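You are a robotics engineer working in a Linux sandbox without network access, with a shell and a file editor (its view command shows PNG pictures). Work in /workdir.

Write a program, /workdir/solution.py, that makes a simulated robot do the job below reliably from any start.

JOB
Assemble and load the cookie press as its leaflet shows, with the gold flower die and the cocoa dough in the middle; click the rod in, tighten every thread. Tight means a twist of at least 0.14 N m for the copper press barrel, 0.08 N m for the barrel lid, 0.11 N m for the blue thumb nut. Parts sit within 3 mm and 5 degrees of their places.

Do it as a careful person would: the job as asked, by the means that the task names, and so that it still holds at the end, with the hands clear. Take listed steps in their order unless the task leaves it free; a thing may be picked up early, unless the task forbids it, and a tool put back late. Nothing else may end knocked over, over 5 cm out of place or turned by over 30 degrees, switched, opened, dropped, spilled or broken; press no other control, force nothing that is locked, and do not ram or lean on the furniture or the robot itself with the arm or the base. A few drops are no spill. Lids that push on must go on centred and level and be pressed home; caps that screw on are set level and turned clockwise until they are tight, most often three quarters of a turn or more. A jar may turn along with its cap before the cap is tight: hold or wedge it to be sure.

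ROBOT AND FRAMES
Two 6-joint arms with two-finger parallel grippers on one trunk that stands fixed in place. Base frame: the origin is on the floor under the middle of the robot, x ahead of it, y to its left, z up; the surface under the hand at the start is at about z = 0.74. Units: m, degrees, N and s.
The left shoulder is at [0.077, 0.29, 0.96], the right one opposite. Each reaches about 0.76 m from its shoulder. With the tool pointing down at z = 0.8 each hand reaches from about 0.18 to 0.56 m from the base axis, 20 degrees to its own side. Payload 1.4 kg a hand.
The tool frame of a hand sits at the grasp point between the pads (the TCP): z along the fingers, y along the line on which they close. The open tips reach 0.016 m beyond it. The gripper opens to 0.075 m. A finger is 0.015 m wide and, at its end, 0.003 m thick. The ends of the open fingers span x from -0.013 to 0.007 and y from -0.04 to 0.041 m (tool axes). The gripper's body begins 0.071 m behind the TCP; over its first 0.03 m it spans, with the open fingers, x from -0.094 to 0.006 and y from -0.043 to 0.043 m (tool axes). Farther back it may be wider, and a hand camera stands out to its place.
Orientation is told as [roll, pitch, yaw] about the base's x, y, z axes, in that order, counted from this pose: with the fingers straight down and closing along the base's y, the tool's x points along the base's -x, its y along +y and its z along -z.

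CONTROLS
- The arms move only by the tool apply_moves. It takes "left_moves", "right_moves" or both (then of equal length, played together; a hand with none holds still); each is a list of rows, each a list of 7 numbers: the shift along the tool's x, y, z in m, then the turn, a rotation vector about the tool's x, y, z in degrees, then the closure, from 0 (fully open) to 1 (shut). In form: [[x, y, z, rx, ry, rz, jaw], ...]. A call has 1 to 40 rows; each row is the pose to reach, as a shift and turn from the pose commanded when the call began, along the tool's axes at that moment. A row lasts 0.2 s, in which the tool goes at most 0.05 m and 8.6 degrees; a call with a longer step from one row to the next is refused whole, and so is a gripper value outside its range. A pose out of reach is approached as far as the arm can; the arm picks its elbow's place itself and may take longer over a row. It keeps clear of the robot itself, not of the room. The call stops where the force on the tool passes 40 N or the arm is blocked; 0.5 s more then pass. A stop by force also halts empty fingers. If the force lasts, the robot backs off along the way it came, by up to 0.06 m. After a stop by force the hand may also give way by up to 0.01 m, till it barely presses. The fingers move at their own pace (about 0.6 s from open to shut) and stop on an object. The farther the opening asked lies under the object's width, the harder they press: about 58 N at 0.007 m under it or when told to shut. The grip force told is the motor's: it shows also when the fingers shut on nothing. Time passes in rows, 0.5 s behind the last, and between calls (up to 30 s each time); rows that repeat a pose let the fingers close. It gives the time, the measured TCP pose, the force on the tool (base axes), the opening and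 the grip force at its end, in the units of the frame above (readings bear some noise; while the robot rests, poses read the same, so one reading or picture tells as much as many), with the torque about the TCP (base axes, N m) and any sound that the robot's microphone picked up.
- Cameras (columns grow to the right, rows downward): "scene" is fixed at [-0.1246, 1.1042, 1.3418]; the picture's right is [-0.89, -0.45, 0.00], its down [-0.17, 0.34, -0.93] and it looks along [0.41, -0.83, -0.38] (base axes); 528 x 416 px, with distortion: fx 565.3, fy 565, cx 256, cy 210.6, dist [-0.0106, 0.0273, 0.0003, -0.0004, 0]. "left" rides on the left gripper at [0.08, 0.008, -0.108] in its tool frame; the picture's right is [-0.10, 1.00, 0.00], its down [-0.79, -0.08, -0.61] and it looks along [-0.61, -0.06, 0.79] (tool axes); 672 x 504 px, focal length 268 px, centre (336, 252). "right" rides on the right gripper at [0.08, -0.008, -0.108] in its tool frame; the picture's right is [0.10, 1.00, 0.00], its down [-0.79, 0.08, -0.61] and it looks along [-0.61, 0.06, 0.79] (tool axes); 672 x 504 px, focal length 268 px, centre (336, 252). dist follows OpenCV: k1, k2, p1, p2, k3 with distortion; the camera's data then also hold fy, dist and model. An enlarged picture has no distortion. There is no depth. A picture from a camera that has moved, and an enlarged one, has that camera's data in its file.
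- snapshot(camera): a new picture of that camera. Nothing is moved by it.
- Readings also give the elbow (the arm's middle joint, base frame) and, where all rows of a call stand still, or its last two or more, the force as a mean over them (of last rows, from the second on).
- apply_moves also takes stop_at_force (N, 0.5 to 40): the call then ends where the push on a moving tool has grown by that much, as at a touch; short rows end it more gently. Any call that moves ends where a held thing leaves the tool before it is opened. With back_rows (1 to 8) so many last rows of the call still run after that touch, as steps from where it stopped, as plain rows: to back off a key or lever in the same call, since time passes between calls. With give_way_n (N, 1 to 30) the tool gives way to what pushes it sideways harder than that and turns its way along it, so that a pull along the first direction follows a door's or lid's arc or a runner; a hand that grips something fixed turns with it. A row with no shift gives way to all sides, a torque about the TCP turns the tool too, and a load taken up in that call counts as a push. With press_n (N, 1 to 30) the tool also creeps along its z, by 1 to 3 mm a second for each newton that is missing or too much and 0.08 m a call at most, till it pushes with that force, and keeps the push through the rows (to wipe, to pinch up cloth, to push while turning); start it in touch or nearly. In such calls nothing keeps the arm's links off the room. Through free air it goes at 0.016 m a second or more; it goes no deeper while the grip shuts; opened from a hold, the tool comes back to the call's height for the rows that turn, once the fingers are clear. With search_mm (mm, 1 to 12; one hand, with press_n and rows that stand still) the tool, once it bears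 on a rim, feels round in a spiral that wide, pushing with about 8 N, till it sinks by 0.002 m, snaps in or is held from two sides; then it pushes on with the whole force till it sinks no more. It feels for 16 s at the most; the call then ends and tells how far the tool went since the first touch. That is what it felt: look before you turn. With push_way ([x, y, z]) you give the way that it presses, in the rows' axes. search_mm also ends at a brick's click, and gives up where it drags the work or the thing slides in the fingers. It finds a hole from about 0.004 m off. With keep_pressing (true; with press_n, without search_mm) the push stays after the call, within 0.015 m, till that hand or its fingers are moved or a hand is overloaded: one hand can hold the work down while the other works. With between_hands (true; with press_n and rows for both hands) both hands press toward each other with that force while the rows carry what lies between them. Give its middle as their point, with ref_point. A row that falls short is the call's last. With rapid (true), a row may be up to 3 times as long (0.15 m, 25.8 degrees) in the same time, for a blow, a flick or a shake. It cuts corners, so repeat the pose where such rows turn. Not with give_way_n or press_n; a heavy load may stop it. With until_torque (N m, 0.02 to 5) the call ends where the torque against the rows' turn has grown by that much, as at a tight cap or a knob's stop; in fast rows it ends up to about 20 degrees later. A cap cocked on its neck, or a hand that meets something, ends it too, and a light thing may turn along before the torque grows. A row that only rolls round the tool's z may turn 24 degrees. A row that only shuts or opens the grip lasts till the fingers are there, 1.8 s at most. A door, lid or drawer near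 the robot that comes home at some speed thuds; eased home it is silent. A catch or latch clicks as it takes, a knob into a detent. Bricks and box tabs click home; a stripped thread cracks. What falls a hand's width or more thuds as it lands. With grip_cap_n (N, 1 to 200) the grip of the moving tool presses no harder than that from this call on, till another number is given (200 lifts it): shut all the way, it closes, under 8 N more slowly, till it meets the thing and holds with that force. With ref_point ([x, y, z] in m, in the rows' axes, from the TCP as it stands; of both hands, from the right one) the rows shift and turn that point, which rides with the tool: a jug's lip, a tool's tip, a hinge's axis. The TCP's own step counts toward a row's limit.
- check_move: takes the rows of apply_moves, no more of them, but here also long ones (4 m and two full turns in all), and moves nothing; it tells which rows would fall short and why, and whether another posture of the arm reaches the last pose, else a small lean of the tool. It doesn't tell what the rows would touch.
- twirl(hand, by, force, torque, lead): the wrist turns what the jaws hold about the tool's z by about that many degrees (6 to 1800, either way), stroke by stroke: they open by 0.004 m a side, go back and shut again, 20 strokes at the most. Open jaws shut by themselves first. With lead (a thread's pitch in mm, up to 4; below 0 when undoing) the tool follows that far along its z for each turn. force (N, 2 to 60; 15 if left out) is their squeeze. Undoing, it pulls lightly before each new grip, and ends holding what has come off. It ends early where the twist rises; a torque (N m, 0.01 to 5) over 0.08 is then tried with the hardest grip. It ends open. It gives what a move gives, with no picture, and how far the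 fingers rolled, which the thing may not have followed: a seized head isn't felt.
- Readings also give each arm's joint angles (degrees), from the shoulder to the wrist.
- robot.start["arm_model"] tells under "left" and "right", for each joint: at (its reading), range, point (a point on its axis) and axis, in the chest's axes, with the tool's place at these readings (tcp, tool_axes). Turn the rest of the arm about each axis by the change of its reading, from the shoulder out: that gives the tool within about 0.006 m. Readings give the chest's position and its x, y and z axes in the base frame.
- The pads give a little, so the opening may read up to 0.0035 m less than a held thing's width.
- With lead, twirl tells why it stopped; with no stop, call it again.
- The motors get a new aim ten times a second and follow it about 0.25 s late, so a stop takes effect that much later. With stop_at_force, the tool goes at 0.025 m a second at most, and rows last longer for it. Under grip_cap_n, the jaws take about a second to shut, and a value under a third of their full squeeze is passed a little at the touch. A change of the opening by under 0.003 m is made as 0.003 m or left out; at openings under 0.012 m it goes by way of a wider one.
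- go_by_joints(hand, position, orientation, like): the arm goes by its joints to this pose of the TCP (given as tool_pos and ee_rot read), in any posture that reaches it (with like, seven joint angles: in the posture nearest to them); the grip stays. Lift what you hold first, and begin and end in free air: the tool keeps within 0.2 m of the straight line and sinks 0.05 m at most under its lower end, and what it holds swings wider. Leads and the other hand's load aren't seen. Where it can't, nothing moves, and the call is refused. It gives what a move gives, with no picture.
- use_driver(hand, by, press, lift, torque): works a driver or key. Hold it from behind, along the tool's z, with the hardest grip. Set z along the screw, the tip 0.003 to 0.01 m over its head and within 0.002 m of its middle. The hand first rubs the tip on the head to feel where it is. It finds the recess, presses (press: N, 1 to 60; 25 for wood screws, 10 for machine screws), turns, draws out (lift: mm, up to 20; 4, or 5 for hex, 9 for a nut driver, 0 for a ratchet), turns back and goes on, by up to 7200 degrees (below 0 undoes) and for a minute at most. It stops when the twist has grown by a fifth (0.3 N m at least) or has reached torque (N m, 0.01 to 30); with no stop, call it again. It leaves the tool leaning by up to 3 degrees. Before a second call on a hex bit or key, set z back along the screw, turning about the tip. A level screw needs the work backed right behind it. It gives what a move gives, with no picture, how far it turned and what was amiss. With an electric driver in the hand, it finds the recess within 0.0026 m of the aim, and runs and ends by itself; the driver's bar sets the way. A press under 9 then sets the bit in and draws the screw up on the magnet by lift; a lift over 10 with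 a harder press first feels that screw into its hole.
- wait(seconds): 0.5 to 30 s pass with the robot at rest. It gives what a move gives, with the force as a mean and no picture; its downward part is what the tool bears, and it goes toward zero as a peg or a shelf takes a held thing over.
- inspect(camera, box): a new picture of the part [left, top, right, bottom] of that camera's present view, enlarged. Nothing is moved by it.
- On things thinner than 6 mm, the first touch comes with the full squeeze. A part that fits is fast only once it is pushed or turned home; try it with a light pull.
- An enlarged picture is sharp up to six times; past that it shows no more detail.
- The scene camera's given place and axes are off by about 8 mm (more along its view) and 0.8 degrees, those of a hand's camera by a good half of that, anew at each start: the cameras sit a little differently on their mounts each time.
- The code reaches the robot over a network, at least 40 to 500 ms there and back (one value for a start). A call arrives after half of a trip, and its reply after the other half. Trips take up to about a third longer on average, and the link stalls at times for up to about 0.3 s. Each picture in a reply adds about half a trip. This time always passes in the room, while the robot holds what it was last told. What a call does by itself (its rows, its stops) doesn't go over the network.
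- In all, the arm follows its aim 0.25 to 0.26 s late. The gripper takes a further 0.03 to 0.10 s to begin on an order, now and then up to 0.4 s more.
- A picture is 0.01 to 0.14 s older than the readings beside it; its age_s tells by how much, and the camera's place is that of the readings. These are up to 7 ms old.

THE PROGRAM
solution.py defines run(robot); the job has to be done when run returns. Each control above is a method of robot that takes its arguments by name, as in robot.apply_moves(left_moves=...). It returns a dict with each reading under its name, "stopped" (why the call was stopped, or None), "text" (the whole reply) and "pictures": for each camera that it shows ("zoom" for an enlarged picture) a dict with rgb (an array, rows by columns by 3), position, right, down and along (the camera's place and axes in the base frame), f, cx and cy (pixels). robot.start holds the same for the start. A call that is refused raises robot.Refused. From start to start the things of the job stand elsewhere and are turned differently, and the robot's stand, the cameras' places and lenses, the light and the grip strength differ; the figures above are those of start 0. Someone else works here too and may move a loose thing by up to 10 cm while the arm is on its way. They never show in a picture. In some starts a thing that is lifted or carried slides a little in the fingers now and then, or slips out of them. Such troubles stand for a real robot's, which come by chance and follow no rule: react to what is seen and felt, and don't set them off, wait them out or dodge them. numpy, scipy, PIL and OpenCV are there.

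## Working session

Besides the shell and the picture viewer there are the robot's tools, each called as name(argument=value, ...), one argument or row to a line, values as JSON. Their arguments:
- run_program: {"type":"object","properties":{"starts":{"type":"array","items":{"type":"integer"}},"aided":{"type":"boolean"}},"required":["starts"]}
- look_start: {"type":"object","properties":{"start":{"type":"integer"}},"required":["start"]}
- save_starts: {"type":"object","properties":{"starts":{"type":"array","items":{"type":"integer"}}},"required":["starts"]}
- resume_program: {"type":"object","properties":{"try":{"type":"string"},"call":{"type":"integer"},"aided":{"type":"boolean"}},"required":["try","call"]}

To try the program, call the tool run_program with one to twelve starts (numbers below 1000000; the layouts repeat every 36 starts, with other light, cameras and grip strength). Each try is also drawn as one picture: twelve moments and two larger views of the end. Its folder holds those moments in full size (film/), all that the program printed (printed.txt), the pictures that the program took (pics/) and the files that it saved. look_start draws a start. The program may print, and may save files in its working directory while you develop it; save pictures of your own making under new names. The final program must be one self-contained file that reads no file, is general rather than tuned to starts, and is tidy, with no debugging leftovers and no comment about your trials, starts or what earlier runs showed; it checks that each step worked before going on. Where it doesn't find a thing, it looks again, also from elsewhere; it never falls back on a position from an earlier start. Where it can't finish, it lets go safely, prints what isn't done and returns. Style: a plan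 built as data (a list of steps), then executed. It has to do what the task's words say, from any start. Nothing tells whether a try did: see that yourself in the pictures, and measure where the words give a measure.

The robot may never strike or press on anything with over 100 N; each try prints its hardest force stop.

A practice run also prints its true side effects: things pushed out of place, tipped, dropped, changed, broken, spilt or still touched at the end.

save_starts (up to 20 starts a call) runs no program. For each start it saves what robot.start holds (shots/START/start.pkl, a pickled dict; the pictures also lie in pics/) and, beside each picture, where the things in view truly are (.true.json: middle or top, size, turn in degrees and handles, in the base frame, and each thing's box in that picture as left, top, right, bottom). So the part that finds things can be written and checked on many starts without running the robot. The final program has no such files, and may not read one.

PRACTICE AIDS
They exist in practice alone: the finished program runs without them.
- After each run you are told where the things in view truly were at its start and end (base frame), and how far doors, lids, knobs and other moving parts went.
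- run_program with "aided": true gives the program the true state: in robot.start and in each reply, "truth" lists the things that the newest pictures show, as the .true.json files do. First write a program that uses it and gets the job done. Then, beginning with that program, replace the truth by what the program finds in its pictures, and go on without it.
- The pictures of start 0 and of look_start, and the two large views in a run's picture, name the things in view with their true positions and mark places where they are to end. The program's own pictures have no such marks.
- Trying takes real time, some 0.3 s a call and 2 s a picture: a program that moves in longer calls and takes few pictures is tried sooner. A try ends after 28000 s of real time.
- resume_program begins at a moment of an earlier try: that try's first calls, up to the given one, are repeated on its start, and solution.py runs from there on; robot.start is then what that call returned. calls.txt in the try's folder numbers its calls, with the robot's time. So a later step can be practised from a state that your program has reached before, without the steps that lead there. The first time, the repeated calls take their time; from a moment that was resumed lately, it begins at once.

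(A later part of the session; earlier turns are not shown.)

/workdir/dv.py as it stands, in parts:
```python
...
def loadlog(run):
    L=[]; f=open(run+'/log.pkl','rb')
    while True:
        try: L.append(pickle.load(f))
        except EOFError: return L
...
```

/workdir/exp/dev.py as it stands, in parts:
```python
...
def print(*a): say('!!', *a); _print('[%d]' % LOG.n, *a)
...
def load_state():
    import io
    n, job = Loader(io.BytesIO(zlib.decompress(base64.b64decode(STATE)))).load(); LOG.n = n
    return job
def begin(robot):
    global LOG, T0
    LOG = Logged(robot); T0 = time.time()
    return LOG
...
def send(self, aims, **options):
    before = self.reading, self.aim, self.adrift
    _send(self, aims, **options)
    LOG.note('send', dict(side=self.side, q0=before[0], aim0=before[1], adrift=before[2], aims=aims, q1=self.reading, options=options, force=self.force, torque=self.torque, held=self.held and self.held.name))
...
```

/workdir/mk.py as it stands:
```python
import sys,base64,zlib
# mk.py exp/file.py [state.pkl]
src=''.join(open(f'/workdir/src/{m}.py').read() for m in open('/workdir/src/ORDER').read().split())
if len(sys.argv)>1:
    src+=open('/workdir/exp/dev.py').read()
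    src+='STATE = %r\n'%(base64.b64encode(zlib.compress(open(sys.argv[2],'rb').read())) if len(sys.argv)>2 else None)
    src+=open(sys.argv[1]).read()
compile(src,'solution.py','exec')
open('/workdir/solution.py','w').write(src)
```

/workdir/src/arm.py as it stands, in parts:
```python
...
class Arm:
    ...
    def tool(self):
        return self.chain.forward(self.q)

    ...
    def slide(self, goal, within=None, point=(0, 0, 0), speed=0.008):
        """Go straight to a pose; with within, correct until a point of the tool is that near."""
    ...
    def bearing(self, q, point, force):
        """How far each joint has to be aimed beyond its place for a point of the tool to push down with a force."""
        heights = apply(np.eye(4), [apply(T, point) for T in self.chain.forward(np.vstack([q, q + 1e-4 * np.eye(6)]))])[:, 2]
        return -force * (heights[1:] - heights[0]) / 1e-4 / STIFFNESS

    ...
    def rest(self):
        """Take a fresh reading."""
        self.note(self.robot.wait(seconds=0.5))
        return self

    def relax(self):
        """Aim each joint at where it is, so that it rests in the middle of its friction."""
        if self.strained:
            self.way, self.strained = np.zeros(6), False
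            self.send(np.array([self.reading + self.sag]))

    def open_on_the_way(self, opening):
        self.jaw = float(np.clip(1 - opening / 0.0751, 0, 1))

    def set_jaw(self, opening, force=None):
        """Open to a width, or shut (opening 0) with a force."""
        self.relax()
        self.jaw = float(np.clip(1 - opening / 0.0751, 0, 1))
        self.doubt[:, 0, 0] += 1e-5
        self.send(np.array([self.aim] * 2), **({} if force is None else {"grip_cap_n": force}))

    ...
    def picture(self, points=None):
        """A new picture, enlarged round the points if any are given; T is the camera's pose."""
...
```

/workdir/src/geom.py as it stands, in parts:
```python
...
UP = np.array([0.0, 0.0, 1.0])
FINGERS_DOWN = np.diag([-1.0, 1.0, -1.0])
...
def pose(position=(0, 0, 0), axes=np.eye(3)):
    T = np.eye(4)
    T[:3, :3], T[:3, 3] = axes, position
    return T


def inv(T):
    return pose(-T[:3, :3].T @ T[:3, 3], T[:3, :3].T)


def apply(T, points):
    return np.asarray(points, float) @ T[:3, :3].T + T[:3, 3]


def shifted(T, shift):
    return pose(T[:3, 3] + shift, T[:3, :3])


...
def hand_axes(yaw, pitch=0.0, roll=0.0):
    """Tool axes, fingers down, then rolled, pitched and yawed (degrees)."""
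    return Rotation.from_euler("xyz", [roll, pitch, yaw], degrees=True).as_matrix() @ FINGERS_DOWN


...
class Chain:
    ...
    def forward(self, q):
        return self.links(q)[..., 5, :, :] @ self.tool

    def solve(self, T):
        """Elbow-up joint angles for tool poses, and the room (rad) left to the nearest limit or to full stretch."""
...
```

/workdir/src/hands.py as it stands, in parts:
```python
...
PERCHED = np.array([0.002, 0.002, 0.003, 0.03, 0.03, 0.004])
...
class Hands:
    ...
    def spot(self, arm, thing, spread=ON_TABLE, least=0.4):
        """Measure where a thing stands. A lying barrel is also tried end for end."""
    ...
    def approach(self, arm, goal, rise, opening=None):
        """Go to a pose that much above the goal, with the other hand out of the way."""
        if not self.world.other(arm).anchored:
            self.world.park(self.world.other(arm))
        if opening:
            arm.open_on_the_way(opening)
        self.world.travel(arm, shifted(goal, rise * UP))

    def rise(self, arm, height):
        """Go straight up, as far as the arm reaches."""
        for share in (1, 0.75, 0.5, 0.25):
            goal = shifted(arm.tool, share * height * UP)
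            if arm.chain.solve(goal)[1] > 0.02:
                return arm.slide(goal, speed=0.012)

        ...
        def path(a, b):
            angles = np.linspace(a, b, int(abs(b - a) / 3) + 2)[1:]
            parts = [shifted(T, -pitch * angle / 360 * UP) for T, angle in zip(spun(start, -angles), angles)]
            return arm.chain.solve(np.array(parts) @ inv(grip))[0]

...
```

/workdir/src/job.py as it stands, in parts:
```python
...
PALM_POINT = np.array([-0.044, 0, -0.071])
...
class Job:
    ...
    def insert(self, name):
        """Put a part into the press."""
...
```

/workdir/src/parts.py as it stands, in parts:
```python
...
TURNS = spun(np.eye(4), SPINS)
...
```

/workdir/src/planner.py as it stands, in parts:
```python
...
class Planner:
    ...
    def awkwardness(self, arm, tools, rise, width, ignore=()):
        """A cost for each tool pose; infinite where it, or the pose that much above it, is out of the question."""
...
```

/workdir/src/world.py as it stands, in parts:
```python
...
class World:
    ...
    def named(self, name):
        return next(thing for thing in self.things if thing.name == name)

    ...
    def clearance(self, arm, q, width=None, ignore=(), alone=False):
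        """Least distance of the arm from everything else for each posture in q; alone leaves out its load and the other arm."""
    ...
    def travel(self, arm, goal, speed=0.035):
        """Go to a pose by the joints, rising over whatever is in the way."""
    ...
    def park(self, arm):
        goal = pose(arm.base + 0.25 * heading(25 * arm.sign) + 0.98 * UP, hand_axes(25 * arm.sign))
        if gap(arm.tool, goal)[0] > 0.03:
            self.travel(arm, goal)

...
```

View /workdir/runs/004_start0/pics/006_zoom.png

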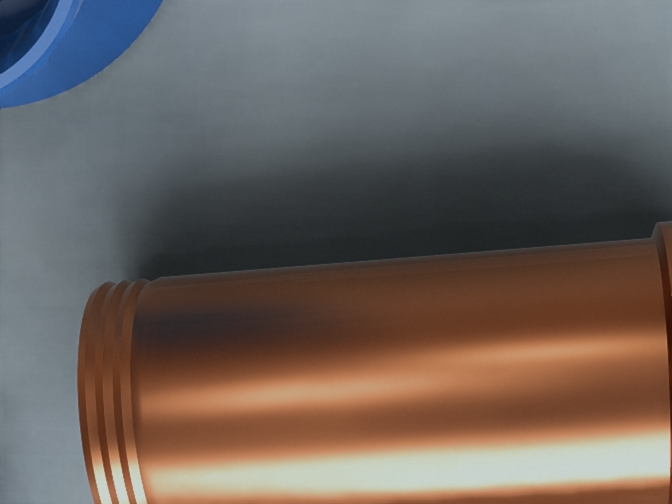

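View /workdir/runs/003_start0/pics/001_zoom.png

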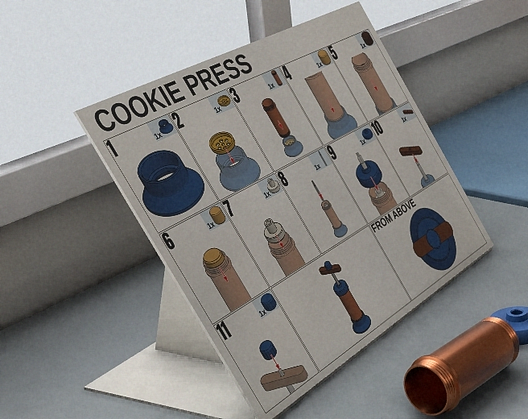

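```bash
cd /workdir && cat > exp/c1.py <<'E'
def over_rod(job, gap_):
    rod, arm = job.world.named('rod'), job.worker
    tools = pose(apply(rod.T, [0, 0, 0.106])) @ TURNS @ pose(axes=FINGERS_DOWN) @ pose(-PALM_POINT)
    costs = job.planner.awkwardness(arm, tools, 0.08, 0.075, job.world.pressed)
    job.hands.approach(arm, tools[costs.argmin()], 0.08, 0.075)
    job.hands.spot(arm, job.foot, least=0.3)
    job.hands.spot(arm, rod, PERCHED, least=0.3)
    return arm, pose(apply(rod.T, [0, 0, 0.094]), tools[costs.argmin(), :3, :3]) @ pose(-PALM_POINT)
def run(robot):
    robot = begin(robot); job = load_state(); job.world.left.rest()
    arm, touch = over_rod(job, 0)
    D = 0.09
    arm.heard = ''
    for g in np.arange(0.084, 0.04, -0.002):
        arm.slide(shifted(touch, g * UP), within=0.0015, point=PALM_POINT); arm.relax()
        g0 = (arm.tool - touch)[2, 3]; ga = (arm.chain.forward(arm.aim + arm.offsets) - touch)[2, 3]
        arm.send(np.array([arm.chain.solve(shifted(arm.chain.forward(arm.aim), -D * UP))[0], arm.aim]), rapid=True)
        print('gap %.1f aim %.1f' % (g0 * 1000, ga * 1000), 'after', (arm.tool - touch)[:3, 3] * 1000, arm.heard, arm.stopped)
        if 'crash' in arm.heard: break
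        arm.heard = ''
E
python3 mk.py exp/c1.py runs/060_start2/state_10.pkl; grep -n "state 10" runs/060_start*/trace.txt
```

```text
runs/060_start0/trace.txt:138:[523] == state 10 t 814 real 651 s
runs/060_start2/trace.txt:142:[464] == state 10 t 625 real 543 s
runs/060_start4/trace.txt:124:[408] == state 10 t 585 real 484 s
```

resume_program(
  try="060_start2",
  call=464,
)

```text
start 2: the program ran to its end; ended at 713 s after 93 calls; force stops 1, the hardest at 77 N; side effects: none; picture: runs/061_start2/film.png
truly, at the start (base frame, m): cookie press foot middle [0.445, 0.074, 0.756], turned -89.0 degrees; flower die middle [0.484, 0.31, 0.763], turned -93.0 degrees; honey dough round middle [0.467, -0.103, 0.759], turned -87.0 degrees; cocoa dough round middle [0.403, -0.071, 0.759], turned -87.0 degrees; honey dough round middle [0.407, -0.142, 0.759], turned -87.0 degrees; press piston middle [0.693, 0.267, 0.753], turned 150.0 degrees; press handle middle [0.695, -0.088, 0.746], turned 159.0 degrees; copper press barrel middle [0.492, 0.422, 0.765], turned 141.0 degrees; piston rod middle [0.618, 0.035, 0.795], turned -93.0 degrees; barrel lid middle [0.579, 0.228, 0.751], turned -5.0 degrees; blue thumb nut middle [0.347, 0.026, 0.748], turned -75.0 degrees; dough plate middle [0.426, -0.106, 0.746], turned -87.0 degrees; star die middle [0.404, 0.314, 0.763], turned -93.0 degrees; die holder middle [0.484, 0.31, 0.75], turned -93.0 degrees; sugar bee middle [0.595, 0.51, 0.764], turned 0.0 degrees; ribbon die middle [0.564, 0.306, 0.763], turned -93.0 degrees
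truly, at the end (base frame, m): cookie press foot middle [0.365, 0.233, 0.756], turned -103.0 degrees; flower die middle [0.365, 0.234, 0.76], turned -95.0 degrees; honey dough round middle [0.364, 0.234, 0.834], turned -57.0 degrees; cocoa dough round middle [0.365, 0.233, 0.804], turned -70.0 degrees; press piston middle [0.364, 0.234, 0.861], turned 131.0 degrees; press handle middle [0.695, -0.088, 0.746], turned 159.0 degrees; copper press barrel middle [0.365, 0.233, 0.82], turned -103.0 degrees; piston rod middle [0.364, 0.234, 0.906], turned -89.0 degrees; barrel lid middle [0.579, 0.228, 0.751], turned -5.0 degrees; blue thumb nut middle [0.347, 0.026, 0.748], turned -75.0 degrees; star die middle [0.404, 0.314, 0.763], turned -93.0 degrees; die holder middle [0.484, 0.31, 0.75], turned -93.0 degrees; ribbon die middle [0.564, 0.306, 0.763], turned -93.0 degrees; rod holder middle [0.616, 0.036, 0.756], turned -93.0 degrees; dough plate middle [0.426, -0.106, 0.746], turned -87.0 degrees; sugar bee middle [0.595, 0.51, 0.764], turned 0.0 degrees
[472] gap 83.7 aim 82.8 after [ 4.08 -2.76 81.13]  None
[477] gap 83.6 aim 82.7 after [-1.57  0.83 73.99]  None
[481] gap 81.0 aim 80.0 after [-1.71 -2.94 76.59]  None
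[486] gap 77.6 aim 76.2 after [-2.72  0.23 68.22]  None
[490] gap 73.8 aim 74.6 after [ 0.5   1.61 70.17]  None
[494] gap 73.9 aim 74.8 after [ 1.52  1.99 62.7 ]  None
[498] gap 71.3 aim 72.9 after [-0.49  0.61 71.68]  None
[502] gap 72.5 aim 72.6 after [-2.23  0.14 73.17]  None
[506] gap 69.7 aim 69.9 after [-2.51  0.23 61.38]  None
[510] gap 65.1 aim 65.4 after [ 3.88 -2.65 62.93]  None
[513] gap 64.4 aim 64.5 after [-2.06 -1.32 61.66]  None
[516] gap 61.3 aim 61.5 after [-0.29 -0.95 54.39]  None
[519] gap 59.8 aim 60.2 after [ 1.88  0.34 56.45] heard: snap None
[522] gap 59.9 aim 60.1 after [ 1.58  1.6  58.82]  None
[527] gap 56.1 aim 55.7 after [-1.34  1.66 49.75]  None
[531] gap 53.1 aim 53.6 after [ 0.94 -3.11 48.18]  None
[535] gap 52.4 aim 51.9 after [-1.71 -1.12 43.17]  None
[540] gap 49.2 aim 49.5 after [ 6.5   1.58 42.08]  None
[544] gap 49.2 aim 48.8 after [ 2.67  0.84 41.49]  None
[548] gap 45.7 aim 45.6 after [-0.28  3.66 44.32]  None
[552] gap 44.2 aim 43.9 after [ 7.32 -2.56  4.61]  stopped in row 2 (left hand): the force on the tool passed its limit at 77 N (the readings are from after the stop); the commanded pose is now the measured one
[557] gap 40.8 aim 42.6 after [ 1.77 -0.66 28.73]  None
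```

```bash
cd /workdir && python3 - <<'E'
s=open('exp/c1.py').read()
open('exp/clib.py','w').write(s[:s.index('def run')]+'''
def tap(arm, touch, g, D, hold=0):
    arm.heard = ''
    arm.slide(shifted(touch, g * UP), within=0.0015, point=PALM_POINT); arm.relax()
    g0 = (arm.tool - touch)[2, 3]
    low = arm.chain.solve(shifted(arm.chain.forward(arm.aim), -D * UP))[0]
    arm.send(np.array([low] * (1 + hold) + [arm.aim]), rapid=True)
    print('D %.0f gap %.1f' % (D * 1000, g0 * 1000), 'after %.1f' % ((arm.tool - touch)[2, 3] * 1000), arm.heard, (arm.stopped or '')[:70])
    return arm.heard
def ramp(arm, touch, top=0.05):
    arm.heard = ''
    arm.slide(shifted(touch, 0.006 * UP), within=0.0015, point=PALM_POINT); arm.relax()
    A = arm.chain.forward(arm.aim); out = []
    for d in np.arange(0.004, top, 0.002):
        arm.send(np.array([arm.chain.solve(shifted(A, -d * UP))[0]] * 4))
        out.append('%.0f:%.1f/%.1f' % (d * 1000, (arm.tool - touch)[2, 3] * 1000, arm.force[2]))
        if arm.heard: break
    print(' '.join(out), arm.heard)
''')
open('exp/c2.py','w').write(open('exp/clib.py').read()+'''
def run(robot):
    robot = begin(robot); job = load_state(); job.world.left.rest()
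    arm, touch = over_rod(job, 0)
    for g in (0.056, 0.053, 0.05):
        if tap(arm, touch, g, 0.09): break
    ramp(arm, touch)
''')
E
python3 mk.py exp/c2.py runs/060_start2/state_10.pkl
```

```text
(no output)
```

resume_program(
  try="060_start2",
  call=464,
)

```text
start 2: the program ran to its end; ended at 675 s after 38 calls; force stops 0; side effects: cp rod is still touched; picture: runs/062_start2/film.png
truly, at the start (base frame, m): cookie press foot middle [0.445, 0.074, 0.756], turned -89.0 degrees; flower die middle [0.484, 0.31, 0.763], turned -93.0 degrees; honey dough round middle [0.467, -0.103, 0.759], turned -87.0 degrees; cocoa dough round middle [0.403, -0.071, 0.759], turned -87.0 degrees; honey dough round middle [0.407, -0.142, 0.759], turned -87.0 degrees; press piston middle [0.693, 0.267, 0.753], turned 150.0 degrees; press handle middle [0.695, -0.088, 0.746], turned 159.0 degrees; copper press barrel middle [0.492, 0.422, 0.765], turned 141.0 degrees; piston rod middle [0.618, 0.035, 0.795], turned -93.0 degrees; barrel lid middle [0.579, 0.228, 0.751], turned -5.0 degrees; blue thumb nut middle [0.347, 0.026, 0.748], turned -75.0 degrees; dough plate middle [0.426, -0.106, 0.746], turned -87.0 degrees; star die middle [0.404, 0.314, 0.763], turned -93.0 degrees; die holder middle [0.484, 0.31, 0.75], turned -93.0 degrees; sugar bee middle [0.595, 0.51, 0.764], turned 0.0 degrees; ribbon die middle [0.564, 0.306, 0.763], turned -93.0 degrees
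truly, at the end (base frame, m): cookie press foot middle [0.365, 0.233, 0.756], turned -103.0 degrees; press piston middle [0.368, 0.233, 0.865], turned 132.0 degrees; press handle middle [0.695, -0.088, 0.746], turned 159.0 degrees; copper press barrel middle [0.365, 0.233, 0.82], turned -103.0 degrees; piston rod middle [0.382, 0.23, 0.908], turned -84.0 degrees; barrel lid middle [0.579, 0.228, 0.751], turned -5.0 degrees; blue thumb nut middle [0.347, 0.026, 0.748], turned -75.0 degrees; die holder middle [0.484, 0.31, 0.75], turned -93.0 degrees; ribbon die middle [0.564, 0.306, 0.763], turned -93.0 degrees; rod holder middle [0.616, 0.036, 0.756], turned -93.0 degrees; dough plate middle [0.426, -0.106, 0.746], turned -87.0 degrees; sugar bee middle [0.595, 0.51, 0.764], turned 0.0 degrees; sugar flower middle [0.595, 0.555, 0.762], turned 0.0 degrees
[471] D 90 gap 55.9 after 52.8  
[476] D 90 gap 54.6 after 45.9 heard: snap 
[502] 4:5.3/1.5 6:4.8/3.5 8:4.6/4.0 10:4.0/5.7 12:3.2/7.3 14:2.8/8.5 16:2.7/9.7 18:2.1/10.1 20:2.0/10.8 22:1.5/11.8 24:1.3/12.9 26:1.0/13.1 28:0.2/13.1 30:-0.4/14.5 32:-1.1/14.7 34:-2.0/14.5 36:-3.1/15.0 38:-4.1/15.2 40:-8.8/14.8 42:-8.9/15.2 44:-9.0/15.3 46:-9.8/15.5 48:-10.7/16.5
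```

```bash
cd /workdir && cat exp/clib.py > exp/c3.py && cat >> exp/c3.py <<'E'
def run(robot):
    robot = begin(robot); job = load_state(); job.world.left.rest()
    arm, touch = over_rod(job, 0)
    arm.heard = ''
    arm.slide(shifted(touch, 0.017 * UP), within=0.0015, point=PALM_POINT); arm.relax()
    A = arm.chain.forward(arm.aim)
    arm.send(np.array([arm.chain.solve(shifted(A, -d * UP))[0] for d in (0.015, 0.03, 0.045, 0)]))
    print('after %.1f' % ((arm.tool - touch)[2, 3] * 1000), arm.heard, (arm.stopped or '')[:70])
    job.hands.rise(arm, 0.08)
    job.hands.spot(arm, job.world.named('rod'), PERCHED * 2, least=0.1)
    r = job.world.right
    r.open_on_the_way(0.075); job.world.park(arm)
    goal = pose([0.33, 0.1, 1.0], hand_axes(-40, -75)); job.world.travel(arm, goal)
    P = apply(arm.tool, [-0.044, 0, -0.065]); z = arm.tool[:3, 2]
    best = []
    for yaw in range(0, 360, 15):
        for lean in range(0, 100, 15):
            for d in (0.2, 0.25):
                for off in ([0, 0, 0], [0, 0, 0.04], [0, 0, -0.04]):
                    T = pose(axes=hand_axes(yaw, -lean)); C = T @ r.mount; T[:3, 3] = P + d * z + off - C[:3, 3]
                    q, room = r.chain.solve(T); s = apply(inv(T @ r.mount), P)
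                    if room > 0.05 and s[2] > 0.1 and job.world.clearance(r, q[None])[0] > 0.02: best.append((np.hypot(s[0], s[1] + 0.05) / s[2], T))
    job.world.travel(r, min(best, key=lambda b: b[0])[1])
    r.picture(P + 0.07 * np.vstack([np.eye(3), -np.eye(3)]))
    arm.set_jaw(0.056); r.picture(P + 0.07 * np.vstack([np.eye(3), -np.eye(3)]))
E
python3 mk.py exp/c3.py runs/060_start2/state_10.pkl
```

```text
(no output)
```

resume_program(
  try="060_start2",
  call=464,
)

```text
start 2: the program ran to its end; ended at 661 s after 17 calls; force stops 0; side effects: cp dough1 broken; picture: runs/063_start2/film.png
truly, at the start (base frame, m): cookie press foot middle [0.445, 0.074, 0.756], turned -89.0 degrees; flower die middle [0.484, 0.31, 0.763], turned -93.0 degrees; honey dough round middle [0.467, -0.103, 0.759], turned -87.0 degrees; cocoa dough round middle [0.403, -0.071, 0.759], turned -87.0 degrees; honey dough round middle [0.407, -0.142, 0.759], turned -87.0 degrees; press piston middle [0.693, 0.267, 0.753], turned 150.0 degrees; press handle middle [0.695, -0.088, 0.746], turned 159.0 degrees; copper press barrel middle [0.492, 0.422, 0.765], turned 141.0 degrees; piston rod middle [0.618, 0.035, 0.795], turned -93.0 degrees; barrel lid middle [0.579, 0.228, 0.751], turned -5.0 degrees; blue thumb nut middle [0.347, 0.026, 0.748], turned -75.0 degrees; dough plate middle [0.426, -0.106, 0.746], turned -87.0 degrees; star die middle [0.404, 0.314, 0.763], turned -93.0 degrees; die holder middle [0.484, 0.31, 0.75], turned -93.0 degrees; sugar bee middle [0.595, 0.51, 0.764], turned 0.0 degrees; ribbon die middle [0.564, 0.306, 0.763], turned -93.0 degrees
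truly, at the end (base frame, m): cookie press foot middle [0.365, 0.233, 0.756], turned -103.0 degrees; press piston middle [0.364, 0.234, 0.835], turned 131.0 degrees; press handle middle [0.695, -0.088, 0.746], turned 159.0 degrees; copper press barrel middle [0.365, 0.233, 0.82], turned -103.0 degrees; piston rod middle [0.364, 0.234, 0.881], turned -98.0 degrees; barrel lid middle [0.579, 0.228, 0.751], turned -5.0 degrees; blue thumb nut middle [0.347, 0.026, 0.748], turned -75.0 degrees; dough plate middle [0.426, -0.106, 0.746], turned -87.0 degrees; die holder middle [0.484, 0.31, 0.75], turned -93.0 degrees; rod holder middle [0.616, 0.036, 0.756], turned -93.0 degrees; ribbon die middle [0.564, 0.306, 0.763], turned -93.0 degrees
[471] after 12.1 heard: crash
```

```bash
cd /workdir && ls runs/063_start2/pics; python3 - <<'E'
from PIL import Image
import glob
f=sorted(glob.glob('/workdir/runs/063_start2/pics/*.png'))[-2:]
M=Image.new('RGB',(1344,504))
for k,x in enumerate(f): M.paste(Image.open(x).convert('RGB').point(lambda v:255*(v/255)**0.6),(672*k,0))
M.save('/workdir/v/a.png')
E
python3 - <<'E'
import sys; sys.path.insert(0,'/workdir')
from dv import *
L=loadlog('/workdir/runs/063_start2')
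for n,name,kw,r in L:
    if name=='apply_moves' and n==471: print(r['text'][:1500])
E
```

```text
508_zoom.json
508_zoom.png
511_zoom.json
511_zoom.png
512_zoom.json
512_zoom.png
517_zoom.json
517_zoom.png
523_zoom.json
523_zoom.png
526_zoom.json
526_zoom.png
t: 636.2
left_tool_pos: [0.3174, 0.2468, 0.8958]
left_ee_rot: [0.3, 2.4, -12.6]
left_ft_force: [0.4, -0.8, -1.3]
left_torque: [-0.01, -0.05, 0.05]
left_width: 0.075
left_grasp_force: 0.1
left_joint angles: [12.0, 12.8, 0.0, 110.2, 59.3, 90.3, -0.5]
left_elbow: [0.1368, 0.284, 1.217]
right_tool_pos: [0.2869, -0.407, 0.9819]
right_ee_rot: [-0.1, -0.2, -25.5]
right_ft_force: [-0.3, 0.5, -1.3]
right_torque: [-0.03, -0.03, 0.0]
right_width: 0.075
right_grasp_force: 0.2
right_joint angles: [-25.3, 4.7, 0.0, 99.3, 75.8, 90.1, 0.2]
right_elbow: [0.0979, -0.3182, 1.2231]
left joints allow a turn about the tool's z of: [120.0, -120.0]
chest position: [0.0002, -0.0, 0.96]
chest axes: [[1.0, 0.0, 0.0], [0.0, 1.0, 0.0], [0.0, 0.0, 1.0]]
heard: crash
```

View /workdir/v/a.png

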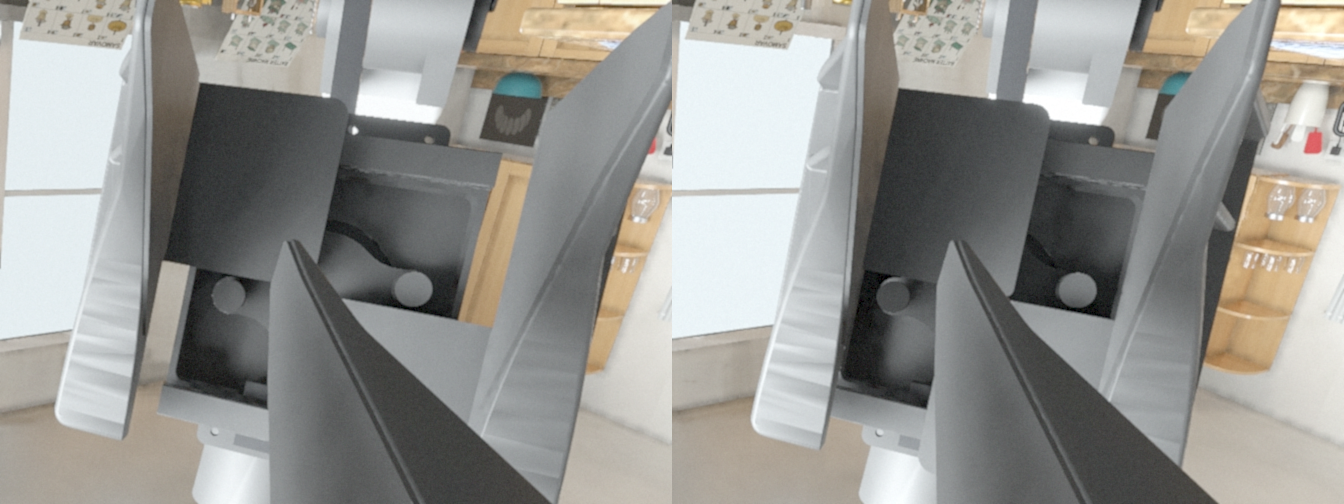

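```bash
cd /workdir && sed -i 's/^def over_rod/PALM_POINT = np.array([-0.025, 0, -0.064])\ndef over_rod/; s/0.08, 0.075, job/0.08, 0.05, job/; s/\], 0.08, 0.075)/], 0.08, 0.05)/' exp/clib.py && cat exp/clib.py > exp/c4.py && cat >> exp/c4.py <<'E'
def run(robot):
    robot = begin(robot); job = load_state(); job.world.left.rest()
    arm, touch = over_rod(job, 0)
    tap(arm, touch, 0.016, 0.045)
    for k in range(3): tap(arm, touch, 0.024, 0.07)
    for k in range(3): tap(arm, touch, 0.03, 0.085)
    ramp(arm, touch, 0.02)
    job.hands.rise(arm, 0.08)
E
python3 mk.py exp/c4.py runs/060_start2/state_10.pkl
```

```text
(no output)
```

resume_program(
  try="060_start2",
  call=464,
)

```text
start 2: the program ran to its end; ended at 676 s after 40 calls; force stops 1, the hardest at 131 N; side effects: none; picture: runs/064_start2/film.png
truly, at the start (base frame, m): cookie press foot middle [0.445, 0.074, 0.756], turned -89.0 degrees; flower die middle [0.484, 0.31, 0.763], turned -93.0 degrees; honey dough round middle [0.467, -0.103, 0.759], turned -87.0 degrees; cocoa dough round middle [0.403, -0.071, 0.759], turned -87.0 degrees; honey dough round middle [0.407, -0.142, 0.759], turned -87.0 degrees; press piston middle [0.693, 0.267, 0.753], turned 150.0 degrees; press handle middle [0.695, -0.088, 0.746], turned 159.0 degrees; copper press barrel middle [0.492, 0.422, 0.765], turned 141.0 degrees; piston rod middle [0.618, 0.035, 0.795], turned -93.0 degrees; barrel lid middle [0.579, 0.228, 0.751], turned -5.0 degrees; blue thumb nut middle [0.347, 0.026, 0.748], turned -75.0 degrees; dough plate middle [0.426, -0.106, 0.746], turned -87.0 degrees; star die middle [0.404, 0.314, 0.763], turned -93.0 degrees; die holder middle [0.484, 0.31, 0.75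], turned -93.0 degrees; sugar bee middle [0.595, 0.51, 0.764], turned 0.0 degrees; ribbon die middle [0.564, 0.306, 0.763], turned -93.0 degrees
truly, at the end (base frame, m): cookie press foot middle [0.365, 0.233, 0.756], turned -103.0 degrees; press piston middle [0.365, 0.233, 0.861], turned 131.0 degrees; press handle middle [0.695, -0.088, 0.746], turned 159.0 degrees; copper press barrel middle [0.365, 0.233, 0.82], turned -103.0 degrees; piston rod middle [0.365, 0.233, 0.906], turned -89.0 degrees; barrel lid middle [0.579, 0.228, 0.751], turned -5.0 degrees; blue thumb nut middle [0.347, 0.026, 0.748], turned -75.0 degrees; die holder middle [0.484, 0.31, 0.75], turned -93.0 degrees; ribbon die middle [0.564, 0.306, 0.763], turned -93.0 degrees; rod holder middle [0.616, 0.036, 0.756], turned -93.0 degrees; dough plate middle [0.426, -0.106, 0.746], turned -87.0 degrees; sugar bee middle [0.595, 0.51, 0.764], turned 0.0 degrees
[471] D 45 gap 15.5 after 10.4 heard: snap 
[474] D 70 gap 23.9 after 16.3  
[479] D 70 gap 22.3 after 14.6  
[483] D 70 gap 24.4 after 16.0  
[486] D 85 gap 29.8 after 16.0  
[489] D 85 gap 28.6 after -2.1  stopped in row 2 (left hand): the force on the tool passed its limit a
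[492] D 85 gap 29.6 after 19.8  
[503] 4:4.6/0.6 6:3.0/1.1 8:2.2/1.1 10:0.5/1.1 12:-1.8/1.8 14:-2.0/3.9 16:-2.4/5.3 18:-2.8/7.6
```

```bash
cd /workdir && cat >> exp/clib.py <<'E'
def shove(arm, touch, g, F):
    arm.heard = ''
    arm.slide(shifted(touch, (g + 0.004) * UP), within=0.0015, point=PALM_POINT)
    arm.slide(shifted(touch, g * UP), within=0.001, point=PALM_POINT); arm.relax()
    g0 = apply(arm.tool, PALM_POINT) - apply(touch, PALM_POINT)
    arm.send(np.array([arm.aim + arm.bearing(arm.q, PALM_POINT, F), arm.aim]), rapid=True)
    print('F %.0f gap' % F, g0 * 1000, 'after', (apply(arm.tool, PALM_POINT) - apply(touch, PALM_POINT)) * 1000, arm.heard, (arm.stopped or '')[40:90])
    return arm.heard
E
cat exp/clib.py > exp/c5.py && cat >> exp/c5.py <<'E'
def run(robot):
    robot = begin(robot); job = load_state(); job.world.left.rest()
    arm, touch = over_rod(job, 0)
    shove(arm, touch, 0.001, 28)
    job.hands.rise(arm, 0.08)
    job.hands.spot(arm, job.world.named('rod'), PERCHED * 2, least=0.1)
E
python3 mk.py exp/c5.py runs/060_start2/state_10.pkl
```

```text
(no output)
```

resume_program(
  try="060_start2",
  call=464,
)

```text
start 2: the program ran to its end; ended at 642 s after 12 calls; force stops 0; side effects: cp dough1 broken; picture: runs/065_start2/film.png
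truly, at the start (base frame, m): cookie press foot middle [0.445, 0.074, 0.756], turned -89.0 degrees; flower die middle [0.484, 0.31, 0.763], turned -93.0 degrees; honey dough round middle [0.467, -0.103, 0.759], turned -87.0 degrees; cocoa dough round middle [0.403, -0.071, 0.759], turned -87.0 degrees; honey dough round middle [0.407, -0.142, 0.759], turned -87.0 degrees; press piston middle [0.693, 0.267, 0.753], turned 150.0 degrees; press handle middle [0.695, -0.088, 0.746], turned 159.0 degrees; copper press barrel middle [0.492, 0.422, 0.765], turned 141.0 degrees; piston rod middle [0.618, 0.035, 0.795], turned -93.0 degrees; barrel lid middle [0.579, 0.228, 0.751], turned -5.0 degrees; blue thumb nut middle [0.347, 0.026, 0.748], turned -75.0 degrees; dough plate middle [0.426, -0.106, 0.746], turned -87.0 degrees; star die middle [0.404, 0.314, 0.763], turned -93.0 degrees; die holder middle [0.484, 0.31, 0.75], turned -93.0 degrees; sugar bee middle [0.595, 0.51, 0.764], turned 0.0 degrees; ribbon die middle [0.564, 0.306, 0.763], turned -93.0 degrees
truly, at the end (base frame, m): cookie press foot middle [0.365, 0.233, 0.756], turned -103.0 degrees; honey dough round middle [-10.65, -0.3, -59.985], turned -57.0 degrees; press piston middle [0.364, 0.233, 0.835], turned 129.0 degrees; press handle middle [0.695, -0.088, 0.746], turned 159.0 degrees; copper press barrel middle [0.365, 0.233, 0.82], turned -103.0 degrees; piston rod middle [0.363, 0.234, 0.882], turned -89.0 degrees; barrel lid middle [0.579, 0.228, 0.751], turned -5.0 degrees; blue thumb nut middle [0.347, 0.026, 0.748], turned -75.0 degrees; die holder middle [0.484, 0.31, 0.75], turned -93.0 degrees; ribbon die middle [0.564, 0.306, 0.763], turned -93.0 degrees; dough plate middle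 [0.426, -0.106, 0.746], turned -87.0 degrees; rod holder middle [0.616, 0.036, 0.756], turned -93.0 degrees; sugar bee middle [0.595, 0.51, 0.764], turned 0.0 degrees
[474] F 28 gap [-0.71 -0.39  0.82] after [-5.13  3.04 -5.17] heard: crash
```

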